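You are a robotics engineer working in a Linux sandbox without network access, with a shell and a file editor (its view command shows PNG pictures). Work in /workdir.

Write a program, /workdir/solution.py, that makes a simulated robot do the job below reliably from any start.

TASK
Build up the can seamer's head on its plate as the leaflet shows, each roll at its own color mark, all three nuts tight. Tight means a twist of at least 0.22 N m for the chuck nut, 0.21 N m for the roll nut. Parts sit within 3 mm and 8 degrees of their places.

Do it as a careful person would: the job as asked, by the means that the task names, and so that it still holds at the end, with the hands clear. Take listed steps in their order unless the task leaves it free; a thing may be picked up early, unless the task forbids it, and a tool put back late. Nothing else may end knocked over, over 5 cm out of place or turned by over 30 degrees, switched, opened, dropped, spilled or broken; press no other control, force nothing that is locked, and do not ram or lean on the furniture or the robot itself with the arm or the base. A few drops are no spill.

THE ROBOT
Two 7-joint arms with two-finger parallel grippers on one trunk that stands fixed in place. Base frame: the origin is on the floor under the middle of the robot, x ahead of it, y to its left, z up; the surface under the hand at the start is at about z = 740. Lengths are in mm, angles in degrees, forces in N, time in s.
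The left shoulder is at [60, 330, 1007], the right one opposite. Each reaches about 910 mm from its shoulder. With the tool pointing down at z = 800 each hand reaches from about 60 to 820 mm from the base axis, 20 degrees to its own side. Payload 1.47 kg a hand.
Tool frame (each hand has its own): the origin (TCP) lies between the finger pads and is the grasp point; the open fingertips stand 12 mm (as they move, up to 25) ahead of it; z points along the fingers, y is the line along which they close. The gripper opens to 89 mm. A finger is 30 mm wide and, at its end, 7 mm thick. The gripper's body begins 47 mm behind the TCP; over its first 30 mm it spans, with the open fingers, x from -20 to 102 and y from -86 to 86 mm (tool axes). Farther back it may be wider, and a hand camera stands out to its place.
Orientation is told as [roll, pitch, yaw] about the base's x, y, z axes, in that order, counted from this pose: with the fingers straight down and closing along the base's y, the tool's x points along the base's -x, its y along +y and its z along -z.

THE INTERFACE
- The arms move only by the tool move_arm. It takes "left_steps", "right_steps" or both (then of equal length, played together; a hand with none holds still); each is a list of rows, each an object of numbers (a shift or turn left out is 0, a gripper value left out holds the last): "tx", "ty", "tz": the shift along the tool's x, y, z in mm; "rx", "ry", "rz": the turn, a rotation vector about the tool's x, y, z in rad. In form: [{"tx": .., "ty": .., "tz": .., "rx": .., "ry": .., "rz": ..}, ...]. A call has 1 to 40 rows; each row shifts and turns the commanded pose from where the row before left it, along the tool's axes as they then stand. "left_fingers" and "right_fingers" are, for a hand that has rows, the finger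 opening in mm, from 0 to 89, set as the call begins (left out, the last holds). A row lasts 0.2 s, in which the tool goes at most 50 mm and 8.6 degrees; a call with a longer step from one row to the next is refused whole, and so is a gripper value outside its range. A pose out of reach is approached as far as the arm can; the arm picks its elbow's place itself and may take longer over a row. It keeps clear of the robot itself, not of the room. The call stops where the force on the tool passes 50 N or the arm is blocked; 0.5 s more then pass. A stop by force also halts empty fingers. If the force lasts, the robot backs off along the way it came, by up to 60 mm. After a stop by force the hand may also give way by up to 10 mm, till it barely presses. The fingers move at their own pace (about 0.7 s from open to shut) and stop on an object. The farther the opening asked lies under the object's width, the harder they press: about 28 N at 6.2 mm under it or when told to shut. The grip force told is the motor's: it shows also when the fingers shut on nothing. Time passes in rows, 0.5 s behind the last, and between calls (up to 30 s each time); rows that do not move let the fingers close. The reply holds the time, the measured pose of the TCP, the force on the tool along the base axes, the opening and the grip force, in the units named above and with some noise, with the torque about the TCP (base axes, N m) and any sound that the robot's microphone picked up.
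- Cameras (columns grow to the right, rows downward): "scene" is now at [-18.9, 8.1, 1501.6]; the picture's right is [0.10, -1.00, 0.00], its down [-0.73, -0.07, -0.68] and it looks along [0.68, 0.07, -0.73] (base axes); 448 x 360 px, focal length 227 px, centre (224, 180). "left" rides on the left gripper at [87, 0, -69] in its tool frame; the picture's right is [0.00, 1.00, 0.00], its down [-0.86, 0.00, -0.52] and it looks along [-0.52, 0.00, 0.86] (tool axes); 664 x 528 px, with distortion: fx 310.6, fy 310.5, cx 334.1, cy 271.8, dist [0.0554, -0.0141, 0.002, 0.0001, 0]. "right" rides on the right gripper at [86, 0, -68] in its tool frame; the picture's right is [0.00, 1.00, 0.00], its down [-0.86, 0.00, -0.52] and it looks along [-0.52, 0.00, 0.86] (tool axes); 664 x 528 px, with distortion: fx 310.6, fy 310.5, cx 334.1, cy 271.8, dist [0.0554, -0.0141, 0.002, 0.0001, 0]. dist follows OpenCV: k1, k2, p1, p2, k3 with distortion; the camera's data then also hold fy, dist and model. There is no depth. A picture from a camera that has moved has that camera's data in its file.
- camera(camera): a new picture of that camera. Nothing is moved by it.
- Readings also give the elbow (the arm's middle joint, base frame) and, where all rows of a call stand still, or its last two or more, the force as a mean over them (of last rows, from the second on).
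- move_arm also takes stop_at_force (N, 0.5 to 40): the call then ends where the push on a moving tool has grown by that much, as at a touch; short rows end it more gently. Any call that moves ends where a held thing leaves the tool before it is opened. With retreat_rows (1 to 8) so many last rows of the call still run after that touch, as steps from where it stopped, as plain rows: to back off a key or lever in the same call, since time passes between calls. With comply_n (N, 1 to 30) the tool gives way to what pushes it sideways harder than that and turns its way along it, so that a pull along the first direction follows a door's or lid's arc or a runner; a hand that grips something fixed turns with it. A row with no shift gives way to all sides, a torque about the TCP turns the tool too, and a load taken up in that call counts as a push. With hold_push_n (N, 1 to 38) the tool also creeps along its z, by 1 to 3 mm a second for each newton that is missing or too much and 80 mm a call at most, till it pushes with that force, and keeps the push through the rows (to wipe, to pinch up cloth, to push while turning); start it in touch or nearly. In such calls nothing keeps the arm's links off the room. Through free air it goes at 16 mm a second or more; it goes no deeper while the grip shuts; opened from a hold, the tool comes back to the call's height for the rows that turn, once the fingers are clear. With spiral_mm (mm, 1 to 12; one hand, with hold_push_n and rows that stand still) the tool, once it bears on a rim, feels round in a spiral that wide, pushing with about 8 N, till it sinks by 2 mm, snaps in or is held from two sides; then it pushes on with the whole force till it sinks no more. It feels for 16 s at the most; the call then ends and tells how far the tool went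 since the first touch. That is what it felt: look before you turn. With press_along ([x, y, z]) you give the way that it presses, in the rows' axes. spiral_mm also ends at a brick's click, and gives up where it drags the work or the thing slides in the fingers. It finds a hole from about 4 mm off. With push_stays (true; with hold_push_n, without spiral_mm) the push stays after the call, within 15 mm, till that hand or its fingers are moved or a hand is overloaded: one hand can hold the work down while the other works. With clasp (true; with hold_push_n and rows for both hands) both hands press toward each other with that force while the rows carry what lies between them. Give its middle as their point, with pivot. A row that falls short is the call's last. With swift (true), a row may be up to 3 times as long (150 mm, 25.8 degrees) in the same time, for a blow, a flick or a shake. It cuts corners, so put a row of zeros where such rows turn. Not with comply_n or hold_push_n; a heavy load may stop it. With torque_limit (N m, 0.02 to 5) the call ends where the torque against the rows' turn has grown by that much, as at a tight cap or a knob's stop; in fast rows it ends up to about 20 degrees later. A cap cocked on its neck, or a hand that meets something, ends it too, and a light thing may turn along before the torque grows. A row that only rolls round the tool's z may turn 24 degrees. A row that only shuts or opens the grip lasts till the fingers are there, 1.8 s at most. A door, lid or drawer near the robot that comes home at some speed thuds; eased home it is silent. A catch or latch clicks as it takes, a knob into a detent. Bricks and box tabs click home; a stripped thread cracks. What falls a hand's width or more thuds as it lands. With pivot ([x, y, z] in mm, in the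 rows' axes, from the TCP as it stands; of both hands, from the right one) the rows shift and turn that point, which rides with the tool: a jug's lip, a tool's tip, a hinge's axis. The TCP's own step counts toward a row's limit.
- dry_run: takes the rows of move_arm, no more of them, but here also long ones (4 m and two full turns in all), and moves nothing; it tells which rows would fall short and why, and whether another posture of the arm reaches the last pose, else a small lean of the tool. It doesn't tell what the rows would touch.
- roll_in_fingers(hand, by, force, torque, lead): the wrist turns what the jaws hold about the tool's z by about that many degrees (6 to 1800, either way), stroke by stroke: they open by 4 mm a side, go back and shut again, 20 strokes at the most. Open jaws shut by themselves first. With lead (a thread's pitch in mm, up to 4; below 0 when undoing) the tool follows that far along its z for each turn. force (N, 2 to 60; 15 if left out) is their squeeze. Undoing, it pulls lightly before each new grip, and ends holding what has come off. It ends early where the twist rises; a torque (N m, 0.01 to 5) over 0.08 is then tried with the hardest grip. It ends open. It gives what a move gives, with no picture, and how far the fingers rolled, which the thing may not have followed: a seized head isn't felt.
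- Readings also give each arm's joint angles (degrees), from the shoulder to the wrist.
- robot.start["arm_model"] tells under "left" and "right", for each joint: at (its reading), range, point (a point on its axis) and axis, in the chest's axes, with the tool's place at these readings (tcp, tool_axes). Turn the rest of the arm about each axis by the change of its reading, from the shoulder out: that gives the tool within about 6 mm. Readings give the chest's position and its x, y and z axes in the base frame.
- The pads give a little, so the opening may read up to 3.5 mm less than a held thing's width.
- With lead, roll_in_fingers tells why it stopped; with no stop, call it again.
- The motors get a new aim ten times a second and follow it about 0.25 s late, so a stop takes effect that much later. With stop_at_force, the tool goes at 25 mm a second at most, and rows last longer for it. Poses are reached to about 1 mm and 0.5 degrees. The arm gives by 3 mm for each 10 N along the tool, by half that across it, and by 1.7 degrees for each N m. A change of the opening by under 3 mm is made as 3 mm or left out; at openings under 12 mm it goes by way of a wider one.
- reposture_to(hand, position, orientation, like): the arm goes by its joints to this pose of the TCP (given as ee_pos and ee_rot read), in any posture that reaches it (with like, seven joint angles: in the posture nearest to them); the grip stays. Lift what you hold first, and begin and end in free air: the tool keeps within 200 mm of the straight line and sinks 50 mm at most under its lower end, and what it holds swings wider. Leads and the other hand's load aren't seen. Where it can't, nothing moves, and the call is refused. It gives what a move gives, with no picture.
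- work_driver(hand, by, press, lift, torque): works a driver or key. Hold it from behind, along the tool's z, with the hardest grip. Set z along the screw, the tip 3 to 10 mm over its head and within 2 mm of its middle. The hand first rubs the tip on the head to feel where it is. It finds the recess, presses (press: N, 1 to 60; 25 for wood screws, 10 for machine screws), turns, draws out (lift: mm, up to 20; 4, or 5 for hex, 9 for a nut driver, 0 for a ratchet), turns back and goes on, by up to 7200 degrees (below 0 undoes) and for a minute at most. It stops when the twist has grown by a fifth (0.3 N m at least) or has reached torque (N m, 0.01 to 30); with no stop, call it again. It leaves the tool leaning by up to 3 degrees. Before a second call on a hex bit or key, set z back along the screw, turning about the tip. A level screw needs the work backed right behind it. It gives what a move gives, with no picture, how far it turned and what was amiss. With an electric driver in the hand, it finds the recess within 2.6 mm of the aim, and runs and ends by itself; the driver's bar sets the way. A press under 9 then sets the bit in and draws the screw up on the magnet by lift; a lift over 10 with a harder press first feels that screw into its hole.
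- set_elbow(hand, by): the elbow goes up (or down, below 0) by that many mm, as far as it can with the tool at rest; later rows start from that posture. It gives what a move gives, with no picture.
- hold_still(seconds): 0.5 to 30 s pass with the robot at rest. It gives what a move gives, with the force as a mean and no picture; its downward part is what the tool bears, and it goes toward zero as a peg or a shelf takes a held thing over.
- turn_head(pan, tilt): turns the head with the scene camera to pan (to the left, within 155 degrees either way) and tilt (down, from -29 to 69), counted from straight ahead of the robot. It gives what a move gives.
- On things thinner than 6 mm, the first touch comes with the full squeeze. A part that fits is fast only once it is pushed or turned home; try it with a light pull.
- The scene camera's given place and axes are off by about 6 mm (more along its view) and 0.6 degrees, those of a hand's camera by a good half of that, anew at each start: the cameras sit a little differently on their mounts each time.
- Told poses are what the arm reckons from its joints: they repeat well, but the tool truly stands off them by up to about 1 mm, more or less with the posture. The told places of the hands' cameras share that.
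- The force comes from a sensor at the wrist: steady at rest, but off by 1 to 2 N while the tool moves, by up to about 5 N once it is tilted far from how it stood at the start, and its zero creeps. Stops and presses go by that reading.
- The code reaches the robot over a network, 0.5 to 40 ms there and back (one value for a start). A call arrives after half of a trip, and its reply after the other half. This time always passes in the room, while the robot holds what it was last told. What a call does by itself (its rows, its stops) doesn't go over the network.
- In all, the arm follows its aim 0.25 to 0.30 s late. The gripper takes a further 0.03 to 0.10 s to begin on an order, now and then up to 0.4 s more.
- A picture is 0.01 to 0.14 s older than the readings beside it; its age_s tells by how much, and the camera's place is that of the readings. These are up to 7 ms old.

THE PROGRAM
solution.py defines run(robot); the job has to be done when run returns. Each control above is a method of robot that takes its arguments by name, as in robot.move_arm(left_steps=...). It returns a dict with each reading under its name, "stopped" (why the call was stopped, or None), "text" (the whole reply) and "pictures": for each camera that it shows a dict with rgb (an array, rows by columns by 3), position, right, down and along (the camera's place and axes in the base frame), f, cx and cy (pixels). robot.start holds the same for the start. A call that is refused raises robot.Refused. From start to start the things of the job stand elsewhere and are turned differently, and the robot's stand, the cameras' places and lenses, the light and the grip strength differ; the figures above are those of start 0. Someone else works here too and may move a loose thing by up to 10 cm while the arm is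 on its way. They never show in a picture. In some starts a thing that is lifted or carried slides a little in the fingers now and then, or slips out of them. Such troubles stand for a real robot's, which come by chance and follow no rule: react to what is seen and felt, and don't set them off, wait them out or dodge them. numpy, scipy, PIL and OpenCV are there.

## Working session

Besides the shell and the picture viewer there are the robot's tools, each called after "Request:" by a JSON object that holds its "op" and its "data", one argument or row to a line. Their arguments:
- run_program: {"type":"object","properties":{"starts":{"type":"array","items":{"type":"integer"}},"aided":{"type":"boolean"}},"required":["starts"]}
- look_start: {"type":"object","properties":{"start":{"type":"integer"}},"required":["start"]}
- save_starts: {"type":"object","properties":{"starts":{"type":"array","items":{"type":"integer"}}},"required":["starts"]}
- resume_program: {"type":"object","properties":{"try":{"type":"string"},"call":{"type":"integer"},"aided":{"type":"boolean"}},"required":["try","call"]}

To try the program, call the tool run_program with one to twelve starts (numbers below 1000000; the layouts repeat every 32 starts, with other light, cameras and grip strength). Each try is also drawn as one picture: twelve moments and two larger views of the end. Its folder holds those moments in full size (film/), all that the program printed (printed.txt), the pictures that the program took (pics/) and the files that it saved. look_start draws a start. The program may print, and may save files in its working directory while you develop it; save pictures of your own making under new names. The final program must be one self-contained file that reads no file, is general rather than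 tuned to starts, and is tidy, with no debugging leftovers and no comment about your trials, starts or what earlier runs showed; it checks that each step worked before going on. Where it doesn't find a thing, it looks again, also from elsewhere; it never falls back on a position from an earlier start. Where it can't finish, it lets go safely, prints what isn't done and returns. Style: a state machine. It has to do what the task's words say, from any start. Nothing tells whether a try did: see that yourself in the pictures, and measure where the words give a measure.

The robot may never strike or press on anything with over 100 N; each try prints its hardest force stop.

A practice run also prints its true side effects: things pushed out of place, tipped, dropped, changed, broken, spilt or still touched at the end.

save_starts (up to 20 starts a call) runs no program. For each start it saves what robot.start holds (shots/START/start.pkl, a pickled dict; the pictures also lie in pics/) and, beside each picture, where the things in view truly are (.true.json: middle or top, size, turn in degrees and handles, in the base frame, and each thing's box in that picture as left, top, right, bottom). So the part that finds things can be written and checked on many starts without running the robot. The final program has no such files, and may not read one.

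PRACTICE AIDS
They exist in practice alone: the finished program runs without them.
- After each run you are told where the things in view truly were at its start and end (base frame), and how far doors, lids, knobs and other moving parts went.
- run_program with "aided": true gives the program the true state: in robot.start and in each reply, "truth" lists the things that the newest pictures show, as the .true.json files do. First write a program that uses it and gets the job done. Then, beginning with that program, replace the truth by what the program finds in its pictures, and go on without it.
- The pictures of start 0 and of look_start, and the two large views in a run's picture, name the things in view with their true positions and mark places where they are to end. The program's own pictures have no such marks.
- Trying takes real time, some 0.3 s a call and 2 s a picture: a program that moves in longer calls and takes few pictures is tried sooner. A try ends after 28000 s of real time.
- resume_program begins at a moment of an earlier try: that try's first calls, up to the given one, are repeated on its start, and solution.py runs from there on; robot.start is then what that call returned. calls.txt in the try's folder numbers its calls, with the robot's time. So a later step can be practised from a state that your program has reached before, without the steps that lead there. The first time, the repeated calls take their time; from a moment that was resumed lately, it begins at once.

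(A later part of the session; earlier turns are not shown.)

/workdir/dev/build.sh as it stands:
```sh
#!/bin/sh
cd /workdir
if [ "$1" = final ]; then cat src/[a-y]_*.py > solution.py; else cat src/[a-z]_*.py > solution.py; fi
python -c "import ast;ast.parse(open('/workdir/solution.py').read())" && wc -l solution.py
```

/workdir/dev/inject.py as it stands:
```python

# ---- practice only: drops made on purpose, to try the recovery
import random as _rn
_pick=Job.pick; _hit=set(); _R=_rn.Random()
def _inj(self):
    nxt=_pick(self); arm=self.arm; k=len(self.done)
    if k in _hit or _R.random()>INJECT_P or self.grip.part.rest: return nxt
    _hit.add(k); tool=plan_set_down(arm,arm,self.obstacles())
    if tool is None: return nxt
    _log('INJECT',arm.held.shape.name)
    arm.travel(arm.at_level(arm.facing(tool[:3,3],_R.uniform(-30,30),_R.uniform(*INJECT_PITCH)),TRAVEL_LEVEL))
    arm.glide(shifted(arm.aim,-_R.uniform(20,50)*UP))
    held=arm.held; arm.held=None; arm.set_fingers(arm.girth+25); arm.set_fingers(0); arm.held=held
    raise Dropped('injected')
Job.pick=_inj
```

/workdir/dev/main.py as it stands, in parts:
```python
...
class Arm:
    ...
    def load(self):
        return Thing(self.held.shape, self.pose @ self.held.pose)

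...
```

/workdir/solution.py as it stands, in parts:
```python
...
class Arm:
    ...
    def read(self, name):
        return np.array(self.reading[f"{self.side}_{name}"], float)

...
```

```bash
cd /workdir; cat src/z_debug.py; cat dev/lib.py; cat dev/show.sh; cat dev/ed.py
```

```text
# ---- practice only
import pickle as _pk, time as _tm, traceback as _tb, sys as _sys
_L=open('debug.txt','w'); _T={'truth':None,'clock':0,'n':0,'job':None,'pic':0}; _REC=[]
np.set_printoptions(precision=2,suppress=True,linewidth=250)
def _log(*a): print(*a,file=_L,flush=True)
class _Spy:
    def __init__(s,r): s.r=r; s.start=r.start; s.Refused=r.Refused
    def __getattr__(s,name):
        def call(**k):
            out=getattr(s.r,name)(**k); _T['n']+=1; _T['clock']=out.get('clock',_T['clock'])
            if out.get('truth'): _T['truth']=out['truth']
            _REC.append((name,k,{a:b for a,b in out.items() if a!='pictures'}))
            if name=='camera':
                _T['pic']=_T['n']; t=[(x['name'],x['centre'],x['tilt'],x['yaw']) for x in out.get('truth') or [] if x.get('tilt',0)>3 and x['name']!='leaflet']
                if t: _log('  TILTED',t)
                return out
            if name=='hold_still': return out
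            h=k.get('hand') or ('left' if 'left_steps' in k else 'right'); fr=_sys._getframe(1); who=[]
            while fr and len(who)<3: who.append(fr.f_code.co_name); fr=fr.f_back
            _log('    #%d t%.0f'%(_T['n'],_T['clock']),'<'.join(w for w in who if w not in('move','w')),h[0],{a:(len(b) if 'steps' in a else b) for a,b in k.items() if a not in('hand','press_along')},out[h+'_ee_pos'],out[h+'_ee_rot'],'w',out[h+'_gripper_width'],'F',out[h+'_wrist_force'],'T',out[h+'_wrist_torque'],'J',np.round(out[h+'_joint angles']).astype(int).tolist(),(out['stopped'] or '').replace('; the commanded pose now lies on the row\'s line, as far along as the tool got','').replace('the force on the tool changed by as much as was asked','TOUCH'),{a:b for a,b in out.items() if not a.startswith(('left_','right_','chest','head')) and 'allow a turn' not in a and 'stopped in' not in a and a not in('text','pictures','stopped','clock','truth')} or '')
            return out
        return call
def _wrap(name):
    f=getattr(Job,name)
    def w(self):
        _log('%s %s #%d t%.0f'%(name.upper(),self.todo[0].shape.name if self.todo else '',_T['n'],_T['clock']))
        try: return f(self)
        except Exception as e: _log('  !!',type(e).__name__,e); raise
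        finally:
            if name=='choose' and self.grip and self.grip.arm and self.todo: g=self.grip; _log('  grip',g.arm.side,g.part.shape.name,g.part.pose[:3,3],'cost %.0f'%g.cost,angles_of(g.part.pose@g.tool),g.direct)
            if name=='survey': [_log('  cal',a.side,'herr %.2f'%a.height_error,a.mount,a.plate is not None and (a.plate[:2,3],round(bearing(a.plate[:,0]),2))) for a in self.arms]; _log('  loose',len(self.loose),[(p.shape.name,p.pose[:2,3].round().tolist()) for p in self.loose])
    setattr(Job,name,w)
for _s in State:
    if _s is not State.END: _wrap(_s.name.lower())
_FITS=[]
def _keep(kind,view,things,others): _FITS.append((kind,_T['pic'],view.told,view.mount,[(b.shape.name,b.pose,m,2*abs(b.shape.solids[3].centre[1])-7) for b,m in view.blockers],[(t.shape.name,t.pose) for t in things],[(t.shape.name,t.pose) for t in others]))
_fh=fit_held
def fit_held(view,part,axes,others):
    p0=part.pose; s=_fh(view,part,axes,others); d=(part.pose[:3,3]-p0[:3,3])@axes; r=np.degrees(Rotation.from_matrix(part.pose[:3,:3]@p0[:3,:3].T).as_rotvec())@axes
    _log('  held #%d sup %.2f'%(_T['pic'],s),d,r); _keep('held',view,[part,Thing(part.shape,p0)],others); return s
_fp=fit_on_post
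def fit_on_post(view,shape,seat,travel,others):
    p=_fp(view,shape,seat,travel,others); _log('  post #%d sup %.2f'%(_T['pic'],p.score),p.pose[:3,3]-seat[:3,3]); _keep('post',view,[p,Thing(shape,seat)],others); return p
_fe=fit_edges
def fit_edges(views,thing,*a,**k):
    p0=thing.pose; s=_fe(views,thing,*a,**k)
    if thing.shape is PLATE and 'others' in k: _log('  plate sup %.2f'%s,(thing.pose-p0)[:2,3]); _keep('plate',views[0],[thing],k['others'])
    return s
_fd=find_parts
def find_parts(view,shapes,tumbled,fixtures):
    ps=_fd(view,shapes,tumbled,fixtures); _log('  seen #%d'%_T['pic'],[(p.shape.name,*p.middle[:2].round().astype(int).tolist(),*([('T%d'%round(p.tilt),round(bearing(p.pose[:,2])))] if p.rest else []),round(float(p.score),2)) for p in ps]); _keep('parts',view,ps,fixtures); return ps
_tt=Job.feel_twist
def _tw(self,shape): t=_tt(self,shape); _log('  twist %.3f'%t); return t
Job.feel_twist=_tw
def run(robot):
    j=Job(_Spy(robot))
    try: j.run()
    except Exception: _log(_tb.format_exc()); print(_tb.format_exc()[-700:])
    _pk.dump((_REC,_FITS),open('rec.pkl','wb')); print('calls',_T['n'],'t',_T['clock'])
import glob,json,os,sys,time,types
_src=''.join(open(f).read() for f in sorted(glob.glob('/workdir/src/[a-y]_*.py')))
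open('/workdir/dev/main.py','w').write(_src)
from main import *
import main
R0=np.diag([-1.,1,-1])
def pic(f):
    f=f.replace('.png',''); d=json.load(open(f+'.json')); d['rgb']=cv2.imread(f+'.png')[:,:,::-1].copy(); return d
def tour(st):
    D=f'/workdir/runs/007_start{st}/'; L=[json.loads(l) for l in open(D+'log.jsonl')]
    fs=[f for f in sorted(glob.glob(D+'pics/*.png')) if '/000_' not in f]; out={'left':[],'right':[]}
    for f,l in zip(fs,L):
        T=pose_at(l['pos'],Rotation.from_euler('xyz',l['rot'],degrees=True).as_matrix()@R0)
        d=pic(f); v=View(d,camera_pose(d),blockers=[(Thing(hand_shape(89),T),2.5)]); v.tool=T; v.truth=l['truth']; v.f=f; out[l['h']].append(v)
    d=pic(D+'pics/000_scene'); out['scene']=View(d,camera_pose(d)); return out
TOURS=[1,2,4,6,7,8,10,11,12,13]
def draw(v,things,half=None,n=400,others=(),C=None):
    th=things[0]; C=carry(th.pose,[0,0,th.shape.height/3]) if C is None else C; c=v.project(C)
    h=(half or th.shape.solids[0].half[:2].max()*1.35+12)*310/np.linalg.norm(v.eye-C); s=n/(2*h)
    M=np.array([[-s,0,n/2+s*c[0]],[0,-s,n/2+s*c[1]]]); im=cv2.warpAffine(v.image,M,(n,n),flags=cv2.INTER_CUBIC)
    im=(255*(np.clip(im,0,255)/255)**.75).astype(np.uint8)
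    for th in things:
        P,_=th.edges(v.eye,max(1.5,4*np.linalg.norm(v.eye-C)/310),v.blockers+[(o,0) for o in list(others)+things if o is not th])
        for a in v.project(carry(th.pose,P)): cv2.circle(im,tuple((M@[*a,1]*16).astype(int).tolist()),14,(0,255,255),-1,cv2.LINE_AA,4)
    return im
def sheet(ims,cols,f='/workdir/pics/a.png'):
    ims=list(ims)
    while len(ims)%cols: ims.append(ims[0]*0)
    cv2.imwrite(f,np.vstack([np.hstack(ims[i:i+cols]) for i in range(0,len(ims),cols)])[:,:,::-1])
np.set_printoptions(precision=2,suppress=True,linewidth=200)
NAME={'chuck spacer':SPACER,'seaming chuck':CHUCK,'chuck nut':CHUCK_NUT,'roll arm':ARM,'bronze bushing':BUSHING,'gold seaming roll':GOLD_ROLL,'blue seaming roll':BLUE_ROLL,'thrust collar':COLLAR,'roll nut':ROLL_NUT}
import pickle
def truths(ts):
    out=[]
    for t in ts:
        if t['name'] in NAME:
            s=NAME[t['name']]; p=pose_at([*t['centre'][:2],t['foot_top_z'][0]],turn(t['yaw']+90))
            if not any(gap(p,o.pose)<3 and o.shape is s for o in out): out.append(Thing(s,p))
    return out
def caltour(st):
    t=tour(st); cal=pickle.load(open('/workdir/dev/cal2.pkl','rb'))
    if st==6: t['right']=t['right'][1:]
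    for h in('left','right'):
        for v in t[h]: v.told=v.tool@cal[st,h][2]; v.remount(cal[st,h][0])
    ts=[x for h in('left','right') for v in t[h] for x in (v.truth or [])]
    lf=[x for x in ts if x['name']=='leaflet'][0]; R=turn(lf['yaw']+90)
    t['leaflet']=Thing(LEAFLET,pose_at([*(np.array(lf['centre'])-R[:,0]*96.5)[:2],740],R@turn(LEAFLET_LEAN,[0,1,0])))
    t['parts']=truths(ts); t['plate']=Thing(PLATE,cal[st,'left'][1]); return t
SH={s.name:s for s in (*PARTS,PLATE,PEDESTAL,LEAFLET)}
def load(run):
    D='/workdir/runs/'+run+'/'; R,F=pickle.load(open(D+'rec.pkl','rb'))
    fs=[f for f in sorted(glob.glob(D+'pics/*.png'),key=lambda f:int(f.split('/')[-1].split('_')[0])) if '/000_' not in f]
    ns=[i+1 for i,r in enumerate(R) if r[0]=='camera']; files=dict(zip(ns,fs)); out=[]
    for kind,n,told,mount,bl,things,others in F:
        out.append(types.SimpleNamespace(kind=kind,n=n,f=files[n],told=told,mount=mount,run=run,reply=R[n-1][2],side=R[n-1][1]['camera'],
            blockers=[(Thing(hand_shape(round(w)),p),m) for _,p,m,w in bl],things=[Thing(SH[s],p) for s,p in things],
            others=[Thing(SH[s] if s in SH else hand_shape(89),p) for s,p in others]))
    return R,out
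def view(e): return View(pic(e.f),e.told,e.mount,e.blockers)
#!/bin/sh
# compact log
sed 's/ J \[[^]]*\]//; s/_steps//; s/_fingers/_f/; s/stop_at_force/saf/' $1/debug.txt | cut -c1-${2:-220}
def sub(f,a,b,n=1):
    s=open(f).read(); assert s.count(a)>=1,(f,a); open(f,'w').write(s.replace(a,b) if n==0 else s.replace(a,b,n))
def between(f,a,b,new):
    s=open(f).read(); i=s.index(a); j=s.index(b,i) if b else len(s); open(f,'w').write(s[:i]+new+s[j:])
G,V,M,P,J,Z=['/workdir/src/'+f for f in('a_geometry.py','b_vision.py','c_motion.py','d_plan.py','e_job.py','z_debug.py')]
```

```bash
cd /workdir; dev/build.sh; (echo 'INJECT_P=0.5; INJECT_PITCH=(65,88)'; cat dev/inject.py) >> solution.py; python -c "import ast;ast.parse(open('/workdir/solution.py').read())"
```

```text
1527 solution.py
```

Request:
{"op": "run_program", "data": {
  "starts": [33,34,1,2,3,5],
  "aided": true
}}

```text
start 33: the program ran to its end; ended at 1531 s after 494 calls; force stops 0; side effects: none; picture: runs/015_start33/film.png
truly, at the start (base frame, mm): chuck spacer middle [747.0, 196.0, 749.0], turned 15.0 degrees; seaming chuck middle [577.0, -225.0, 748.0], turned 137.0 degrees; roll arm middle [552.0, -8.0, 770.0], turned 83.0 degrees; bronze bushing middle [759.0, 350.0, 751.0], turned -111.0 degrees; gold seaming roll middle [788.0, -156.0, 748.0], turned 96.0 degrees; thrust collar middle [623.0, 326.0, 744.0], turned 132.0 degrees; roll arm middle [548.0, 104.0, 770.0], turned 29.0 degrees; bronze bushing middle [790.0, -91.0, 751.0], turned -144.0 degrees; blue seaming roll middle [837.0, 317.0, 748.0], turned 164.0 degrees; thrust collar middle [694.0, -63.0, 744.0], turned 172.0 degrees; chuck nut middle [688.0, -150.0, 748.0], turned 169.0 degrees; roll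 nut middle [594.0, 442.0, 747.0], turned 145.0 degrees; roll nut middle [546.0, -136.0, 747.0], turned 176.0 degrees
truly, at the end (base frame, mm): chuck spacer middle [690.0, 60.0, 793.0], turned 161.0 degrees; seaming chuck middle [690.0, 60.0, 811.0], turned 180.0 degrees; roll arm middle [690.0, 2.0, 814.0], turned -91.0 degrees; gold seaming roll middle [690.0, 118.0, 811.0], turned 135.0 degrees; thrust collar middle [690.0, 118.0, 825.0], turned -3.0 degrees; roll arm middle [690.0, 118.0, 814.0], turned -91.0 degrees; blue seaming roll middle [691.0, 2.0, 811.0], turned 68.0 degrees; thrust collar middle [690.0, 2.0, 825.0], turned 161.0 degrees; chuck nut middle [690.0, 60.0, 828.0], turned 138.0 degrees; roll nut middle [690.0, 118.0, 836.0], turned 107.0 degrees; roll nut middle [690.0, 2.0, 836.0], turned 79.0 degrees
PICK: injected
PICK: injected
PICK: injected
PICK: injected
PICK: injected
PICK: injected
PICK: injected
PICK: injected
PICK: injected
The head is built up and its three nuts are tight.
calls 494 t 1530.5

start 34: the program ran to its end; ended at 320 s after 153 calls; force stops 0; side effects: none; picture: runs/015_start34/film.png
truly, at the start (base frame, mm): chuck spacer middle [514.0, -2.0, 749.0], turned 65.0 degrees; seaming chuck middle [442.0, 144.0, 748.0], turned 143.0 degrees; roll arm middle [708.0, 204.0, 770.0], turned -81.0 degrees; bronze bushing middle [608.0, 211.0, 751.0], turned -74.0 degrees; gold seaming roll middle [648.0, -78.0, 748.0], turned -165.0 degrees; thrust collar middle [639.0, 347.0, 744.0], turned -134.0 degrees; roll arm middle [751.0, -12.0, 770.0], turned 114.0 degrees; bronze bushing middle [729.0, 106.0, 751.0], turned 40.0 degrees; blue seaming roll middle [791.0, 314.0, 748.0],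 turned -85.0 degrees; thrust collar middle [593.0, -152.0, 744.0], turned 22.0 degrees; chuck nut middle [668.0, -205.0, 748.0], turned 162.0 degrees; roll nut middle [677.0, 267.0, 747.0], turned -83.0 degrees; roll nut middle [582.0, -366.0, 747.0], turned -75.0 degrees
truly, at the end (base frame, mm): chuck spacer middle [640.0, 59.0, 793.0], turned 91.0 degrees; seaming chuck middle [378.0, 132.0, 749.0], turned -43.0 degrees; roll arm middle [708.0, 204.0, 770.0], turned -81.0 degrees; bronze bushing middle [608.0, 211.0, 751.0], turned -74.0 degrees; gold seaming roll middle [648.0, -78.0, 748.0], turned -165.0 degrees; thrust collar middle [639.0, 347.0, 744.0], turned -134.0 degrees; roll arm middle [751.0, -12.0, 770.0], turned 114.0 degrees; bronze bushing middle [729.0, 106.0, 751.0], turned 40.0 degrees; blue seaming roll middle [791.0, 314.0, 748.0], turned -85.0 degrees; thrust collar middle [593.0, -152.0, 744.0], turned 22.0 degrees; chuck nut middle [668.0, -205.0, 748.0], turned 162.0 degrees; roll nut middle [677.0, 267.0, 747.0], turned -83.0 degrees; roll nut middle [582.0, -366.0, 747.0], turned -75.0 degrees
PICK: injected
PICK: injected
APPROACH: the arm fell short
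APPROACH: the arm fell short
APPROACH: the arm fell short
RECOVER: the arm fell short
RECOVER: the arm fell short
RECOVER: the arm fell short
RECOVER: the arm fell short
RECOVER: the arm fell short
RECOVER: the arm fell short
RECOVER: the arm fell short
RECOVER: the arm fell short
RECOVER: the arm fell short
RECOVER: the arm fell short
RECOVER: the arm fell short
RECOVER: the arm fell short
RECOVER: the arm fell short
RECOVER: the arm fell short
RECOVER: the arm fell short
RECOVER: the arm fell short
RECOVER: the arm fell short
RECOVER: the arm fell short
RECOVER: the arm fell short
RECOVER: the arm fell short
RECOVER: the arm fell short
RECOVER: the arm fell short
RECOVER: the arm fell short
RECOVER: the arm fell short
RECOVER: the arm fell short
RECOVER: the arm fell short
RECOVER: the arm fell short
RECOVER: the arm fell short
RECOVER: the arm fell short
RECOVER: the arm fell short
RECOVER: the arm fell short
RECOVER: the arm fell short
RECOVER: the arm fell short
RECOVER: the arm fell short
RECOVER: the arm fell short
RECOVER: the arm fell short
RECOVER: the arm fell short
RECOVER: the arm fell short
RECOVER: the arm fell short
RECOVER: the arm fell short
RECOVER: the arm fell short
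RECOVER: the arm fell short
RECOVER: the arm fell short
RECOVER: the arm fell short
RECOVER: the arm fell short
RECOVER: the arm fell short
RECOVER: the arm fell short
RECOVER: the arm fell short
RECOVER: the arm fell short
RECOVER: the arm fell short
RECOVER: the arm fell short
RECOVER: the arm fell short
RECOVER: the arm fell short
RECOVER: the arm fell short
RECOVER: the arm fell short
RECOVER: the arm fell short
RECOVER: the arm fell short
RECOVER: the arm fell short
FINISH: the arm fell short
Not done: the seaming chuck
Not done: the chuck nut, screwed on tight
Not done: the roll arm
Not done: the roll arm
Not done: the bushing
Not done: the bushing
Not done: the gold roll
Not done: the blue roll
Not done: the thrust collar
Not done: the thrust collar
Not done: the roll nut, screwed on tight
Not done: the roll nut, screwed on tight
calls 153 t 320.4

start 1: the program ran to its end; ended at 1694 s after 523 calls; force stops 0; side effects: none; picture: runs/015_start1/film.png
truly, at the start (base frame, mm): chuck spacer middle [747.0, 196.0, 749.0], turned 15.0 degrees; seaming chuck middle [577.0, -225.0, 748.0], turned 137.0 degrees; roll arm middle [552.0, -8.0, 770.0], turned 83.0 degrees; bronze bushing middle [759.0, 350.0, 751.0], turned -111.0 degrees; gold seaming roll middle [788.0, -156.0, 748.0], turned 96.0 degrees; thrust collar middle [623.0, 326.0, 744.0], turned 132.0 degrees; roll arm middle [548.0, 104.0, 770.0], turned 29.0 degrees; bronze bushing middle [790.0, -91.0, 751.0], turned -144.0 degrees; blue seaming roll middle [837.0, 317.0, 748.0], turned 164.0 degrees; thrust collar middle [694.0, -63.0, 744.0], turned 172.0 degrees; chuck nut middle [688.0, -150.0, 748.0], turned 169.0 degrees; roll nut middle [594.0, 442.0, 747.0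], turned 145.0 degrees; roll nut middle [546.0, -136.0, 747.0], turned 176.0 degrees
truly, at the end (base frame, mm): chuck spacer middle [690.0, 60.0, 793.0], turned 5.0 degrees; seaming chuck middle [690.0, 60.0, 811.0], turned 179.0 degrees; roll arm middle [690.0, 2.0, 814.0], turned -91.0 degrees; gold seaming roll middle [689.0, 118.0, 811.0], turned 126.0 degrees; thrust collar middle [690.0, 118.0, 825.0], turned 111.0 degrees; roll arm middle [690.0, 118.0, 814.0], turned -91.0 degrees; blue seaming roll middle [689.0, 3.0, 811.0], turned 94.0 degrees; thrust collar middle [690.0, 2.0, 825.0], turned 161.0 degrees; chuck nut middle [690.0, 60.0, 828.0], turned -127.0 degrees; roll nut middle [690.0, 2.0, 836.0], turned 66.0 degrees; roll nut middle [690.0, 118.0, 836.0], turned -178.0 degrees
PICK: injected
PICK: injected
PICK: injected
PICK: injected
PICK: injected
PICK: injected
PICK: injected
The head is built up and its three nuts are tight.
calls 523 t 1694.0

start 2: the program ran to its end; ended at 1382 s after 428 calls; force stops 0; side effects: none; picture: runs/015_start2/film.png
truly, at the start (base frame, mm): chuck spacer middle [514.0, -2.0, 749.0], turned 65.0 degrees; seaming chuck middle [442.0, 144.0, 748.0], turned 143.0 degrees; roll arm middle [708.0, 204.0, 770.0], turned -81.0 degrees; bronze bushing middle [608.0, 211.0, 751.0], turned -74.0 degrees; gold seaming roll middle [648.0, -78.0, 748.0], turned -165.0 degrees; thrust collar middle [639.0, 347.0, 744.0], turned -134.0 degrees; roll arm middle [751.0, -12.0, 770.0], turned 114.0 degrees; bronze bushing middle [729.0, 106.0, 751.0], turned 40.0 degrees; blue seaming roll middle [791.0, 314.0, 748.0], turned -85.0 degrees; thrust collar middle [593.0, -152.0, 744.0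], turned 22.0 degrees; chuck nut middle [668.0, -205.0, 748.0], turned 162.0 degrees; roll nut middle [677.0, 267.0, 747.0], turned -83.0 degrees; roll nut middle [582.0, -366.0, 747.0], turned -75.0 degrees
truly, at the end (base frame, mm): seaming chuck middle [640.0, 60.0, 811.0], turned 180.0 degrees; roll arm middle [640.0, 118.0, 814.0], turned -91.0 degrees; gold seaming roll middle [640.0, 118.0, 811.0], turned -155.0 degrees; thrust collar middle [640.0, 118.0, 825.0], turned -143.0 degrees; roll arm middle [640.0, 2.0, 814.0], turned -91.0 degrees; blue seaming roll middle [640.0, 3.0, 811.0], turned -136.0 degrees; thrust collar middle [640.0, 2.0, 825.0], turned -156.0 degrees; chuck nut middle [640.0, 60.0, 828.0], turned -169.0 degrees; roll nut middle [640.0, 118.0, 836.0], turned -106.0 degrees; roll nut middle [640.0, 2.0, 836.0], turned -59.0 degrees
PICK: injected
PICK: the arm fell short
PICK: injected
PICK: injected
PICK: injected
PICK: injected
PICK: injected
The head is built up and its three nuts are tight.
calls 428 t 1382.1

start 3: the program ran to its end; ended at 793 s after 222 calls; force stops 0; side effects: none; picture: runs/015_start3/film.png
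truly, at the start (base frame, mm): chuck spacer middle [743.0, 48.0, 749.0], turned 142.0 degrees; seaming chuck middle [459.0, 17.0, 748.0], turned 94.0 degrees; roll arm middle [575.0, 231.0, 770.0], turned -107.0 degrees; bronze bushing middle [519.0, 60.0, 751.0], turned 95.0 degrees; gold seaming roll middle [732.0, -132.0, 748.0], turned -113.0 degrees; thrust collar middle [573.0, 320.0, 744.0], turned -41.0 degrees; roll arm middle [586.0, -306.0, 770.0], turned 88.0 degrees; bronze bushing middle [497.0, -69.0, 751.0], turned 40.0 degrees; blue seaming roll middle [689.0, 230.0, 748.0], turned 100.0 degrees; thrust collar middle [347.0, -158.0, 744.0], turned -81.0 degrees; chuck nut middle [495.0, -147.0, 748.0], turned 47.0 degrees; roll nut middle [545.0, 455.0, 747.0], turned -63.0 degrees; roll nut middle [578.0, -219.0, 747.0], turned -175.0 degrees
truly, at the end (base frame, mm): chuck spacer middle [640.0, 59.0, 793.0], turned 141.0 degrees; seaming chuck middle [385.0, -59.0, 749.0], turned -139.0 degrees; roll arm middle [575.0, 231.0, 770.0], turned -107.0 degrees; gold seaming roll middle [732.0, -132.0, 748.0], turned -113.0 degrees; roll arm middle [586.0, -306.0, 770.0], turned 88.0 degrees; bronze bushing middle [497.0, -69.0, 751.0], turned 40.0 degrees; blue seaming roll middle [689.0, 230.0, 748.0], turned 100.0 degrees; thrust collar middle [347.0, -158.0, 744.0], turned -81.0 degrees; chuck nut middle [495.0, -147.0, 748.0], turned 47.0 degrees; roll nut middle [545.0, 455.0, 747.0], turned -63.0 degrees; roll nut middle [578.0, -219.0, 747.0], turned -175.0 degrees
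PICK: injected
PICK: the fingers met something on the way down
Not done: the seaming chuck
Not done: the chuck nut, screwed on tight
Not done: the roll arm
Not done: the roll arm
Not done: the bushing
Not done: the bushing
Not done: the gold roll
Not done: the blue roll
Not done: the thrust collar
Not done: the thrust collar
Not done: the roll nut, screwed on tight
Not done: the roll nut, screwed on tight
calls 222 t 792.8

start 5: the program ran to its end; ended at 967 s after 343 calls; force stops 0; side effects: none; picture: runs/015_start5/film.png
truly, at the start (base frame, mm): chuck spacer middle [532.0, 94.0, 749.0], turned -161.0 degrees; seaming chuck middle [387.0, -282.0, 748.0], turned -152.0 degrees; roll arm middle [726.0, 107.0, 770.0], turned 18.0 degrees; bronze bushing middle [457.0, 105.0, 751.0], turned -1.0 degrees; gold seaming roll middle [643.0, -280.0, 748.0], turned -117.0 degrees; thrust collar middle [685.0, -155.0, 744.0], turned 15.0 degrees; roll arm middle [505.0, -115.0, 770.0], turned -41.0 degrees; bronze bushing middle [511.0, 10.0, 751.0], turned -141.0 degrees; blue seaming roll middle [639.0, 132.0, 748.0], turned 101.0 degrees; thrust collar middle [563.0, -315.0, 744.0], turned 11.0 degrees; chuck nut middle [480.0, -221.0, 748.0], turned 175.0 degrees; roll nut middle [562.0, 167.0, 747.0], turned 155.0 degrees; roll nut middle [595.0, -430.0, 747.0], turned 62.0 degrees
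truly, at the end (base frame, mm): seaming chuck middle [640.0, -40.0, 811.0], turned -90.0 degrees; roll arm middle [640.0, -98.0, 814.0], turned -90.0 degrees; gold seaming roll middle [641.0, 18.0, 811.0], turned -57.0 degrees; roll arm middle [640.0, 18.0, 814.0], turned -90.0 degrees; blue seaming roll middle [813.0, 181.0, 763.0], turned 57.0 degrees; thrust collar middle [563.0, -315.0, 744.0], turned 11.0 degrees; chuck nut middle [640.0, -40.0, 828.0], turned 167.0 degrees; roll nut middle [562.0, 167.0, 747.0], turned 155.0 degrees; roll nut middle [595.0, -430.0, 747.0], turned 62.0 degrees
PICK: injected
PICK: injected
PICK: injected
PICK: injected
Not done: the blue roll
Not done: the thrust collar
Not done: the thrust collar
Not done: the roll nut, screwed on tight
Not done: the roll nut, screwed on tight
calls 343 t 967.0
```

```bash
cd /workdir; dev/show.sh runs/015_start34 260 | sed -n '/^CHOOSE seaming chuck/,$p' | head -120
```

```text
CHOOSE seaming chuck #71 t175
  grip left seaming chuck [442.25 144.98 740.  ] cost 0 [122.9   0.    0. ] True
APPROACH seaming chuck #71 t175
    #72 t179 glide<travel l {'left': 15, 'left_f': 89.0} [441.9, 144.3, 836.4] [0.0, 0.1, 123.2] w 88.7 F [-0.6, 0.3, 0.3] T [-0.05, -0.11, 0.0]  
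  seen #73 [('seaming chuck', 442, 145, 0.81)]
PICK seaming chuck #73 t179
    #74 t181 glide<pick l {'left': 5, 'left_f': 66.0} [441.8, 144.3, 836.5] [0.0, 0.2, 123.2] w 66.0 F [-0.4, 0.3, 0.4] T [-0.05, -0.09, 0.0]  
    #75 t186 feel_to<pick l {'left': 19, 'saf': 8} [442.2, 144.1, 764.2] [0.0, 0.1, 123.2] w 66.0 F [-0.1, 0.0, 0.1] T [0.0, -0.02, 0.0]  
    #76 t187 set_f<pick l {'left': 1, 'left_fingers': 0.0} [442.4, 144.2, 764.3] [-0.1, 0.1, 122.9] w 51.7 F [-0.4, 0.1, 0.1] T [-0.03, -0.07, 0.02]  
    #77 t190 rise<pick l {'left': 9} [441.9, 143.9, 881.5] [-0.1, 0.1, 122.9] w 51.7 F [0.0, 0.2, -2.0] T [-0.04, -0.01, -0.01]  
INJECT seaming chuck
    #78 t201 glide<travel l {'left': 16} [440.3, 120.1, 889.1] [-0.8, 68.7, 174.0] w 51.7 F [-2.2, -1.7, -3.0] T [0.07, -0.22, 0.24]  
    #79 t203 glide<_inj l {'left': 6} [440.3, 120.7, 849.3] [-0.8, 68.7, 174.0] w 51.7 F [-2.4, -1.9, -3.0] T [0.1, -0.25, 0.28]  
    #80 t204 set_f<_inj l {'left': 1, 'left_fingers': 77.0} [440.3, 120.7, 849.4] [-0.8, 68.7, 174.0] w 77.2 F [-2.3, -1.9, -1.0] T [0.09, -0.3, 0.27]  
    #81 t205 set_f<_inj l {'left': 1, 'left_fingers': 0.0} [440.4, 120.8, 849.3] [0.5, 68.7, 175.3] w 0.0 F [-2.5, -1.7, -0.8] T [0.07, -0.28, 0.25]  
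RECOVER seaming chuck #81 t205
    #82 t207 rise<recover l {'left': 5} [440.6, 119.7, 884.1] [0.6, 68.7, 175.3] w 0.0 F [-2.4, -1.6, -1.0] T [0.06, -0.3, 0.23]  
    #84 t213 glide<travel l {'left': 13, 'left_f': 89.0} [440.8, 120.0, 940.7] [-0.1, 0.1, 175.3] w 88.7 F [-0.3, 0.2, -0.2] T [-0.04, -0.07, 0.0]  
  TILTED [('seaming chuck', [378.0, 132.0, 749.0], 180, -43.0)]
  seen #85 [('seaming chuck', 378, 132, ('T180', -42), 0.91), ('seaming chuck', 387, 132, ('T104', 154), 0.7)]
CHOOSE seaming chuck #85 t213
  grip right seaming chuck [393.63 129.   767.26] cost 27 [-26.27 -20.     0.  ] False
APPROACH seaming chuck #85 t213
    #86 t237 glide<travel l {'left': 15, 'left_f': 89.0} [574.1, 447.6, 995.8] [-0.2, 0.3, -143.8] w 88.7 F [-0.3, 0.6, 0.7] T [-0.09, -0.05, 0.0]  {'left hand out of reach, approached as far as the arm can': 'row 12 (row 12: joint 5, 6 at its end (1 is at the
  !! Hindered the arm fell short
RECOVER seaming chuck #86 t237
    #88 t241 glide<travel l {'left': 6, 'left_f': 89.0} [574.4, 447.7, 940.0] [0.1, -0.2, -143.8] w 88.7 F [-0.1, 0.1, 0.0] T [-0.02, -0.03, -0.01]  
  TILTED [('seaming chuck', [378.0, 132.0, 749.0], 180, -43.0)]
  seen #89 [('seaming chuck', 378, 129, ('T180', -41), 0.93), ('thrust collar', 639, 347, 0.92), ('roll nut', 678, 267, 0.78), ('bushing', 609, 210, 0.71)]
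CHOOSE seaming chuck #89 t241
  grip right seaming chuck [377.53 129.48 756.7 ] cost 68 [-61.3 -35.   -0. ] False
APPROACH seaming chuck #89 t241
    #90 t255 glide<travel l {'left': 6, 'left_f': 89.0} [580.9, 463.9, 970.9] [-0.1, 0.2, -142.3] w 88.7 F [-0.3, 0.3, 0.2] T [-0.06, -0.07, -0.01]  {'left hand out of reach, approached as far as the arm can': 'row 3 (row 3: joint 6 at its end (1 is at the sho
  !! Hindered the arm fell short
RECOVER seaming chuck #90 t255
    #92 t259 glide<travel l {'left': 5, 'left_f': 89.0} [581.0, 464.4, 940.3] [0.2, -0.1, -142.3] w 88.7 F [-0.1, 0.6, 0.2] T [-0.1, -0.03, 0.0]  
  TILTED [('seaming chuck', [378.0, 132.0, 749.0], 180, -43.0)]
  seen #93 [('seaming chuck', 377, 130, ('T180', -41), 0.95), ('thrust collar', 639, 348, 0.94), ('roll nut', 677, 267, 0.77), ('bushing', 609, 210, 0.71)]
CHOOSE seaming chuck #93 t259
  grip right seaming chuck [377.41 130.45 756.7 ] cost 68 [-61.04 -35.    -0.  ] False
APPROACH seaming chuck #93 t259
    #94 t273 glide<travel l {'left': 6, 'left_f': 89.0} [583.7, 469.6, 961.0] [0.3, 0.1, -141.7] w 88.7 F [-0.1, 0.3, 0.2] T [-0.06, -0.04, 0.01]  {'left hand out of reach, approached as far as the arm can': 'row 2 (row 2: joint 6 at its end (1 is at the shoul
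  !! Hindered the arm fell short
RECOVER seaming chuck #94 t273
    #95 t274 glide<travel l {'left': 6, 'left_f': 89.0} [582.5, 470.5, 967.1] [0.4, 0.4, -141.8] w 88.7 F [-0.3, 0.0, 0.1] T [0.0, -0.05, 0.0]  {'left hand out of reach, approached as far as the arm can': 'row 2 (row 2: joint 6 at its end (1 is at the shoulder
  !! Hindered the arm fell short
RECOVER seaming chuck #95 t274
    #96 t275 glide<travel l {'left': 5, 'left_f': 89.0} [581.7, 471.2, 969.3] [0.4, 0.5, -141.7] w 88.7 F [0.1, 0.1, -0.5] T [-0.03, 0.0, -0.01]  {'left hand out of reach, approached as far as the arm can': 'row 1 (row 1: joint 6 at its end (1 is at the should
  !! Hindered the arm fell short
RECOVER seaming chuck #96 t275
    #97 t276 glide<travel l {'left': 5, 'left_f': 89.0} [581.7, 471.3, 971.5] [0.5, 0.6, -141.8] w 88.7 F [0.8, 0.0, 0.1] T [-0.02, 0.08, -0.01]  {'left hand out of reach, approached as far as the arm can': 'row 1 (row 1: joint 6 at its end (1 is at the should
  !! Hindered the arm fell short
RECOVER seaming chuck #97 t276
    #98 t277 glide<travel l {'left': 5, 'left_f': 89.0} [580.8, 472.4, 974.0] [0.5, 0.7, -141.7] w 88.7 F [0.0, 0.1, 0.0] T [-0.02, -0.02, 0.0]  {'left hand out of reach, approached as far as the arm can': 'row 1 (row 1: joint 6 at its end (1 is at the shoulde
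  !! Hindered the arm fell short
RECOVER seaming chuck #98 t277
    #99 t278 glide<travel l {'left': 5, 'left_f': 89.0} [580.5, 472.3, 976.7] [0.6, 0.9, -141.2] w 88.7 F [-0.5, -0.2, 0.4] T [0.02, -0.09, 0.0]  {'left hand out of reach, approached as far as the arm can': 'row 1 (row 1: joint 6 at its end (1 is at the should
  !! Hindered the arm fell short
RECOVER seaming chuck #99 t278
    #100 t279 glide<travel l {'left': 5, 'left_f': 89.0} [580.3, 472.5, 977.9] [0.6, 0.9, -141.3] w 88.7 F [-0.3, 0.2, 0.1] T [-0.05, -0.07, 0.0]  {'left hand out of reach, approached as far as the arm can': 'row 1 (row 1: joint 6 at its end (1 is at the shoul
  !! Hindered the arm fell short
RECOVER seaming chuck #100 t279
    #101 t279 glide<travel l {'left': 5, 'left_f': 89.0} [580.3, 472.9, 979.6] [0.3, 1.2, -141.3] w 88.7 F [-0.1, 0.4, 0.0] T [-0.08, -0.04, -0.01]  {'left hand out of reach, approached as far as the arm can': 'row 1 (row 1: joint 6 at its end (1 is at the sho
  !! Hindered the arm fell short
RECOVER seaming chuck #101 t279
    #102 t280 glide<travel l {'left': 5, 'left_f': 89.0} [579.5, 473.2, 981.6] [0.3, 1.3, -141.3] w 88.7 F [-0.1, 0.1, 0.1] T [-0.04, -0.04, 0.0]  {'left hand out of reach, approached as far as the arm can': 'row 1 (row 1: joint 6 at its end (1 is at the shoul
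  !! Hindered the arm fell short
RECOVER seaming chuck #102 t280
    #103 t281 glide<travel l {'left': 5, 'left_f': 89.0} [579.6, 473.6, 982.4] [0.3, 1.4, -141.3] w 88.7 F [0.1, 0.4, 0.0] T [-0.07, -0.01, -0.01]  {'left hand out of reach, approached as far as the arm can': 'row 1 (row 1: joint 6 at its end (1 is at the shou
  !! Hindered the arm fell short
RECOVER seaming chuck #103 t281
    #104 t282 glide<travel l {'left': 5, 'left_f': 89.0} [579.3, 474.0, 983.3] [0.3, 1.4, -141.3] w 88.7 F [-0.1, 0.1, 0.2] T [-0.03, -0.04, -0.01]  {'left hand out of reach, approached as far as the arm can': 'row 1 (row 1: joint 6 at its end (1 is at the sho
  !! Hindered the arm fell short
RECOVER seaming chuck #104 t282
    #105 t282 glide<travel l {'left': 5, 'left_f': 89.0} [579.0, 474.9, 985.1] [0.7, 1.5, -141.3] w 88.7 F [0.1, 0.4, -0.3] T [-0.07, -0.02, -0.01]  {'left hand out of reach, approached as far as the arm can': 'row 1 (row 1: joint 6 at its end (1 is at the sho
  !! Hindered the arm fell short
RECOVER seaming chuck #105 t282
    #106 t283 glide<travel l {'left': 5, 'left_f': 89.0} [579.0, 474.6, 985.3] [0.7, 1.5, -141.3] w 88.7 F [0.1, 0.3, 0.1] T [-0.07, -0.02, -0.01]  {'left hand out of reach, approached as far as the arm can': 'row 1 (row 1: joint 6 at its end (1 is at the shou
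  !! Hindered the arm fell short
RECOVER seaming chuck #106 t283
    #107 t284 glide<travel l {'left': 5, 'left_f': 89.0} [578.2, 474.7, 987.3] [0.7, 1.7, -141.3] w 88.7 F [-0.4, -0.2, 0.3] T [0.02, -0.07, -0.02]  {'left hand out of reach, approached as far as the arm can': 'row 1 (row 1: joint 6 at its end (1 is at the sho
  !! Hindered the arm fell short
RECOVER seaming chuck #107 t284
    #108 t285 glide<travel l {'left': 5, 'left_f': 89.0} [578.0, 475.3, 987.7] [0.8, 1.7, -141.3] w 88.7 F [-0.1, 0.0, 0.0] T [-0.01, -0.04, 0.0]  {'left hand out of reach, approached as far as the arm can': 'row 1 (row 1: joint 6 at its end (1 is at the shoul
  !! Hindered the arm fell short
RECOVER seaming chuck #108 t285
    #109 t286 glide<travel l {'left': 5, 'left_f': 89.0} [578.0, 475.2, 987.3] [0.7, 1.6, -141.3] w 88.7 F [0.0, 0.0, 0.1] T [-0.01, -0.04, -0.01]  {'left hand out of reach, approached as far as the arm can': 'row 1 (row 1: joint 6 at its end (1 is at the shou
  !! Hindered the arm fell short
RECOVER seaming chuck #109 t286
    #110 t286 glide<travel l {'left': 5, 'left_f': 89.0} [578.0, 474.8, 988.3] [0.7, 1.6, -141.3] w 88.7 F [0.0, -0.1, -0.2] T [0.0, -0.03, 0.0]  {'left hand out of reach, approached as far as the arm can': 'row 1 (row 1: joint 6 at its end (1 is at the should
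  !! Hindered the arm fell short
RECOVER seaming chuck #110 t286
    #111 t287 glide<travel l {'left': 5, 'left_f': 89.0} [577.8, 475.2, 989.6] [0.7, 1.6, -141.3] w 88.7 F [-0.4, 0.2, 0.1] T [-0.04, -0.09, 0.0]  {'left hand out of reach, approached as far as the arm can': 'row 1 (row 1: joint 6 at its end (1 is at the shoul
  !! Hindered the arm fell short
RECOVER seaming chuck #111 t287
    #112 t288 glide<travel l {'left': 5, 'left_f': 89.0} [577.9, 475.0, 989.3] [0.7, 1.6, -141.3] w 88.7 F [-0.1, 0.2, 0.0] T [-0.04, -0.04, -0.01]  {'left hand out of reach, approached as far as the arm can': 'row 1 (row 1: joint 6 at its end (1 is at the sho
  !! Hindered the arm fell short
RECOVER seaming chuck #112 t288
    #113 t289 glide<travel l {'left': 5, 'left_f': 89.0} [577.7, 475.8, 989.8] [0.8, 1.7, -141.3] w 88.7 F [-0.5, -0.2, 0.1] T [0.0, -0.09, 0.0]  {'left hand out of reach, approached as far as the arm can': 'row 1 (row 1: joint 6 at its end (1 is at the should
  !! Hindered the arm fell short
RECOVER seaming chuck #113 t289
    #114 t290 glide<travel l {'left': 5, 'left_f': 89.0} [577.7, 475.7, 989.9] [0.8, 1.7, -141.3] w 88.7 F [-0.1, 0.0, 0.2] T [-0.02, -0.04, 0.0]  {'left hand out of reach, approached as far as the arm can': 'row 1 (row 1: joint 6 at its end (1 is at the shoul
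  !! Hindered the arm fell short
RECOVER seaming chuck #114 t290
    #115 t290 glide<travel l {'left': 5, 'left_f': 89.0} [577.4, 475.8, 990.7] [0.8, 1.7, -141.3] w 88.7 F [-0.1, 0.0, 0.6] T [-0.02, -0.03, -0.01]  {'left hand out of reach, approached as far as the arm can': 'row 1 (row 1: joint 6 at its end (1 is at the sho
  !! Hindered the arm fell short
RECOVER seaming chuck #115 t290
    #116 t291 glide<travel l {'left': 5, 'left_f': 89.0} [577.3, 476.0, 991.5] [0.8, 1.7, -140.8] w 88.7 F [-0.2, 0.3, 0.3] T [-0.05, -0.05, -0.01]  {'left hand out of reach, approached as far as the arm can': 'row 1 (row 1: joint 6 at its end (1 is at the sho
  !! Hindered the arm fell short
RECOVER seaming chuck #116 t291
    #117 t292 glide<travel l {'left': 5, 'left_f': 89.0} [577.5, 475.8, 991.4] [0.8, 1.7, -140.8] w 88.7 F [-0.2, 0.2, 0.2] T [-0.04, -0.05, 0.0]  {'left hand out of reach, approached as far as the arm can': 'row 1 (row 1: joint 6 at its end (1 is at the shoul
  !! Hindered the arm fell short
RECOVER seaming chuck #117 t292
    #118 t293 glide<travel l {'left': 5, 'left_f': 89.0} [577.4, 475.8, 991.4] [0.8, 1.7, -140.8] w 88.7 F [-0.2, 0.3, 0.1] T [-0.06, -0.06, -0.01]  {'left hand out of reach, approached as far as the arm can': 'row 1 (row 1: joint 6 at its end (1 is at the sho
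  !! Hindered the arm fell short
RECOVER seaming chuck #118 t293
    #119 t294 glide<travel l {'left': 5, 'left_f': 89.0} [577.1, 476.0, 992.7] [0.8, 1.8, -140.8] w 88.7 F [-0.1, 0.0, 0.3] T [-0.01, -0.03, 0.0]  {'left hand out of reach, approached as far as the arm can': 'row 1 (row 1: joint 6 at its end (1 is at the shoul
  !! Hindered the arm fell short
RECOVER seaming chuck #119 t294
    #120 t294 glide<travel l {'left': 5, 'left_f': 89.0} [577.3, 475.7, 992.0] [0.8, 1.7, -140.8] w 88.7 F [-0.2, 0.2, 0.4] T [-0.05, -0.06, -0.01]  {'left hand out of reach, approached as far as the arm can': 'row 1 (row 1: joint 6 at its end (1 is at the sho
```

```bash
cd /workdir; sed -n '/^PICK seaming chuck/,/#95/p' runs/015_start34/debug.txt | grep -o -E '#[0-9]+ t[0-9]+ [a-z_<]+|\[[-0-9., ]+\] \[[-0-9., ]+\] w|J \[.*' | paste - - - | cut -c1-700; python - <<'E'
import pickle
s=pickle.load(open('/workdir/shots/'+sorted(__import__('os').listdir('/workdir/shots'))[0]+'/start.pkl','rb'))
for h in('left','right'):
    m=s['arm_model'][h]
    print(h, m if not isinstance(m,dict) else {k:v for k,v in m.items()})
E
```

```text
#74 t181 glide<pick	[441.8, 144.3, 836.5] [0.0, 0.2, 123.2] w	J [96, 10, -70, 137, 14, 41, -42]  
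#75 t186 feel_to<pick	[442.2, 144.1, 764.2] [0.0, 0.1, 123.2] w	J [79, 23, -50, 137, 34, 33, -56]  
#76 t187 set_fingers<pick	[442.4, 144.2, 764.3] [-0.1, 0.1, 122.9] w	J [79, 23, -50, 137, 34, 33, -56]  
#77 t190 rise<pick	[441.9, 143.9, 881.5] [-0.1, 0.1, 122.9] w	J [100, -6, -73, 134, -8, 48, -25]  
#78 t201 glide<travel	[440.3, 120.1, 889.1] [-0.8, 68.7, 174.0] w	J [63, 24, -7, 160, 50, -69, 5]  
#79 t203 glide<_inj	[440.3, 120.7, 849.3] [-0.8, 68.7, 174.0] w	J [62, 34, -7, 158, 46, -74, 12]  
#80 t204 set_fingers<_inj	[440.3, 120.7, 849.4] [-0.8, 68.7, 174.0] w	J [62, 34, -7, 158, 46, -74, 12]  
#81 t205 set_fingers<_inj	[440.4, 120.8, 849.3] [0.5, 68.7, 175.3] w	J [62, 34, -7, 158, 46, -74, 12]  
#82 t207 rise<recover	[440.6, 119.7, 884.1] [0.6, 68.7, 175.3] w	J [62, 25, -7, 160, 49, -70, 6]  
#84 t213 glide<travel	[440.8, 120.0, 940.7] [-0.1, 0.1, 175.3] w	J [22, 24, 10, 90, 175, -66, -152]  
#86 t237 glide<travel	[574.1, 447.6, 995.8] [-0.2, 0.3, -143.8] w	J [-14, 54, 8, 31, 174, -95, -154]  {'left hand out of reach, approached as far as the arm can': 'row 12 (row 12: joint 5, 6 at its end (1 is at the shoulder); short by 25.0 mm and 3.0 degrees)'}
#88 t241 glide<travel	[574.4, 447.7, 940.0] [0.1, -0.2, -143.8] w	J [-20, 49, 17, 51, 168, -82, -150]  
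#90 t255 glide<travel	[580.9, 463.9, 970.9] [-0.1, 0.2, -142.3] w	J [-18, 60, 17, 26, 165, -95, -152]  {'left hand out of reach, approached as far as the arm can': 'row 3 (row 3: joint 6 at its end (1 is at the shoulder); short by 23.0 mm and 1.0 degrees)'}
#92 t259 glide<travel	[581.0, 464.4, 940.3] [0.2, -0.1, -142.3] w	J [-20, 54, 18, 42, 166, -86, -151]  
#94 t273 glide<travel	[583.7, 469.6, 961.0] [0.3, 0.1, -141.7] w	J [-18, 61, 19, 25, 164, -95, -152]  {'left hand out of reach, approached as far as the arm can': 'row 2 (row 2: joint 6 at its end (1 is at the shoulder); short by 10.0 mm and 0.0 degrees)'}
#95 t274 glide<travel	[582.5, 470.5, 967.1] [0.4, 0.4, -141.8] w	J [-19, 60, 20, 26, 163, -94, -152]  {'left hand out of reach, approached as far as the arm can': 'row 2 (row 2: joint 6 at its end (1 is at the shoulder); short by 15.0 mm and 1.0 degrees)'}
left {'at': [52.19, -9.46, -22.74, 115.68, -3.85, 73.17, -149.19], 'range': [[-175.0, 175.0], [-116.0, 118.0], [-175.0, 175.0], [-3.0, 181.0], [-175.0, 175.0], [-95.0, 178.0], [-175.0, 175.0]], 'point': [[60.0, 330.0, 0.0], [60.0, 330.0, 0.0], [30.5, 368.0, 289.0], [75.8, 342.7, 297.0], [379.1, 167.7, 271.3], [379.1, 167.7, 271.3], [444.3, 128.8, 174.2]], 'axis': [[0.0, 0.0, -1.0], [0.7901, 0.613, 0.0], [0.1007, -0.1298, -0.9864], [0.4949, 0.8666, -0.0635], [-0.8215, 0.4905, 0.2909], [0.5128, 0.8585, 0.0007], [0.0008, -0.0013, 1.0]], 'slides': [False, False, False, False, False, False, False], 'tcp': [444.2, 129.0, 24.4], 'tool_axes': [[-1.0, 0.0007, 0.0008], [0.0007, 1.0, 0.0013], [-0.0008, 0.0013, -1.0]]}
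right {'at': [77.19, -37.92, -42.18, 117.72, -24.44, 92.06, -139.32], 'range': [[-175.0, 175.0], [-116.0, 118.0], [-175.0, 175.0], [-3.0, 181.0], [-175.0, 175.0], [-95.0, 178.0], [-175.0, 175.0]], 'point': [[60.0, -330.0, 0.0], [60.0, -330.0, 0.0], [20.1, -505.6, 231.2], [61.3, -483.5, 255.1], [339.7, -286.2, 338.0], [339.7, -286.2, 338.0], [397.4, -236.7, 241.0]], 'axis': [[0.0, 0.0, 1.0], [-0.9751, 0.2218, 0.0], [-0.1363, -0.5992, 0.7889], [-0.6051, 0.6809, 0.4126], [0.7578, 0.6515, 0.0362], [-0.6519, 0.7583, -0.001], [0.0009, -0.0005, -1.0]], 'slides': [False, False, False, False, False, False, False], 'tcp': [397.6, -236.8, 91.2], 'tool_axes': [[-1.0, -0.0001, -0.0009], [-0.0001, 1.0, -0.0005], [0.0009, -0.0005, -1.0]]}
```

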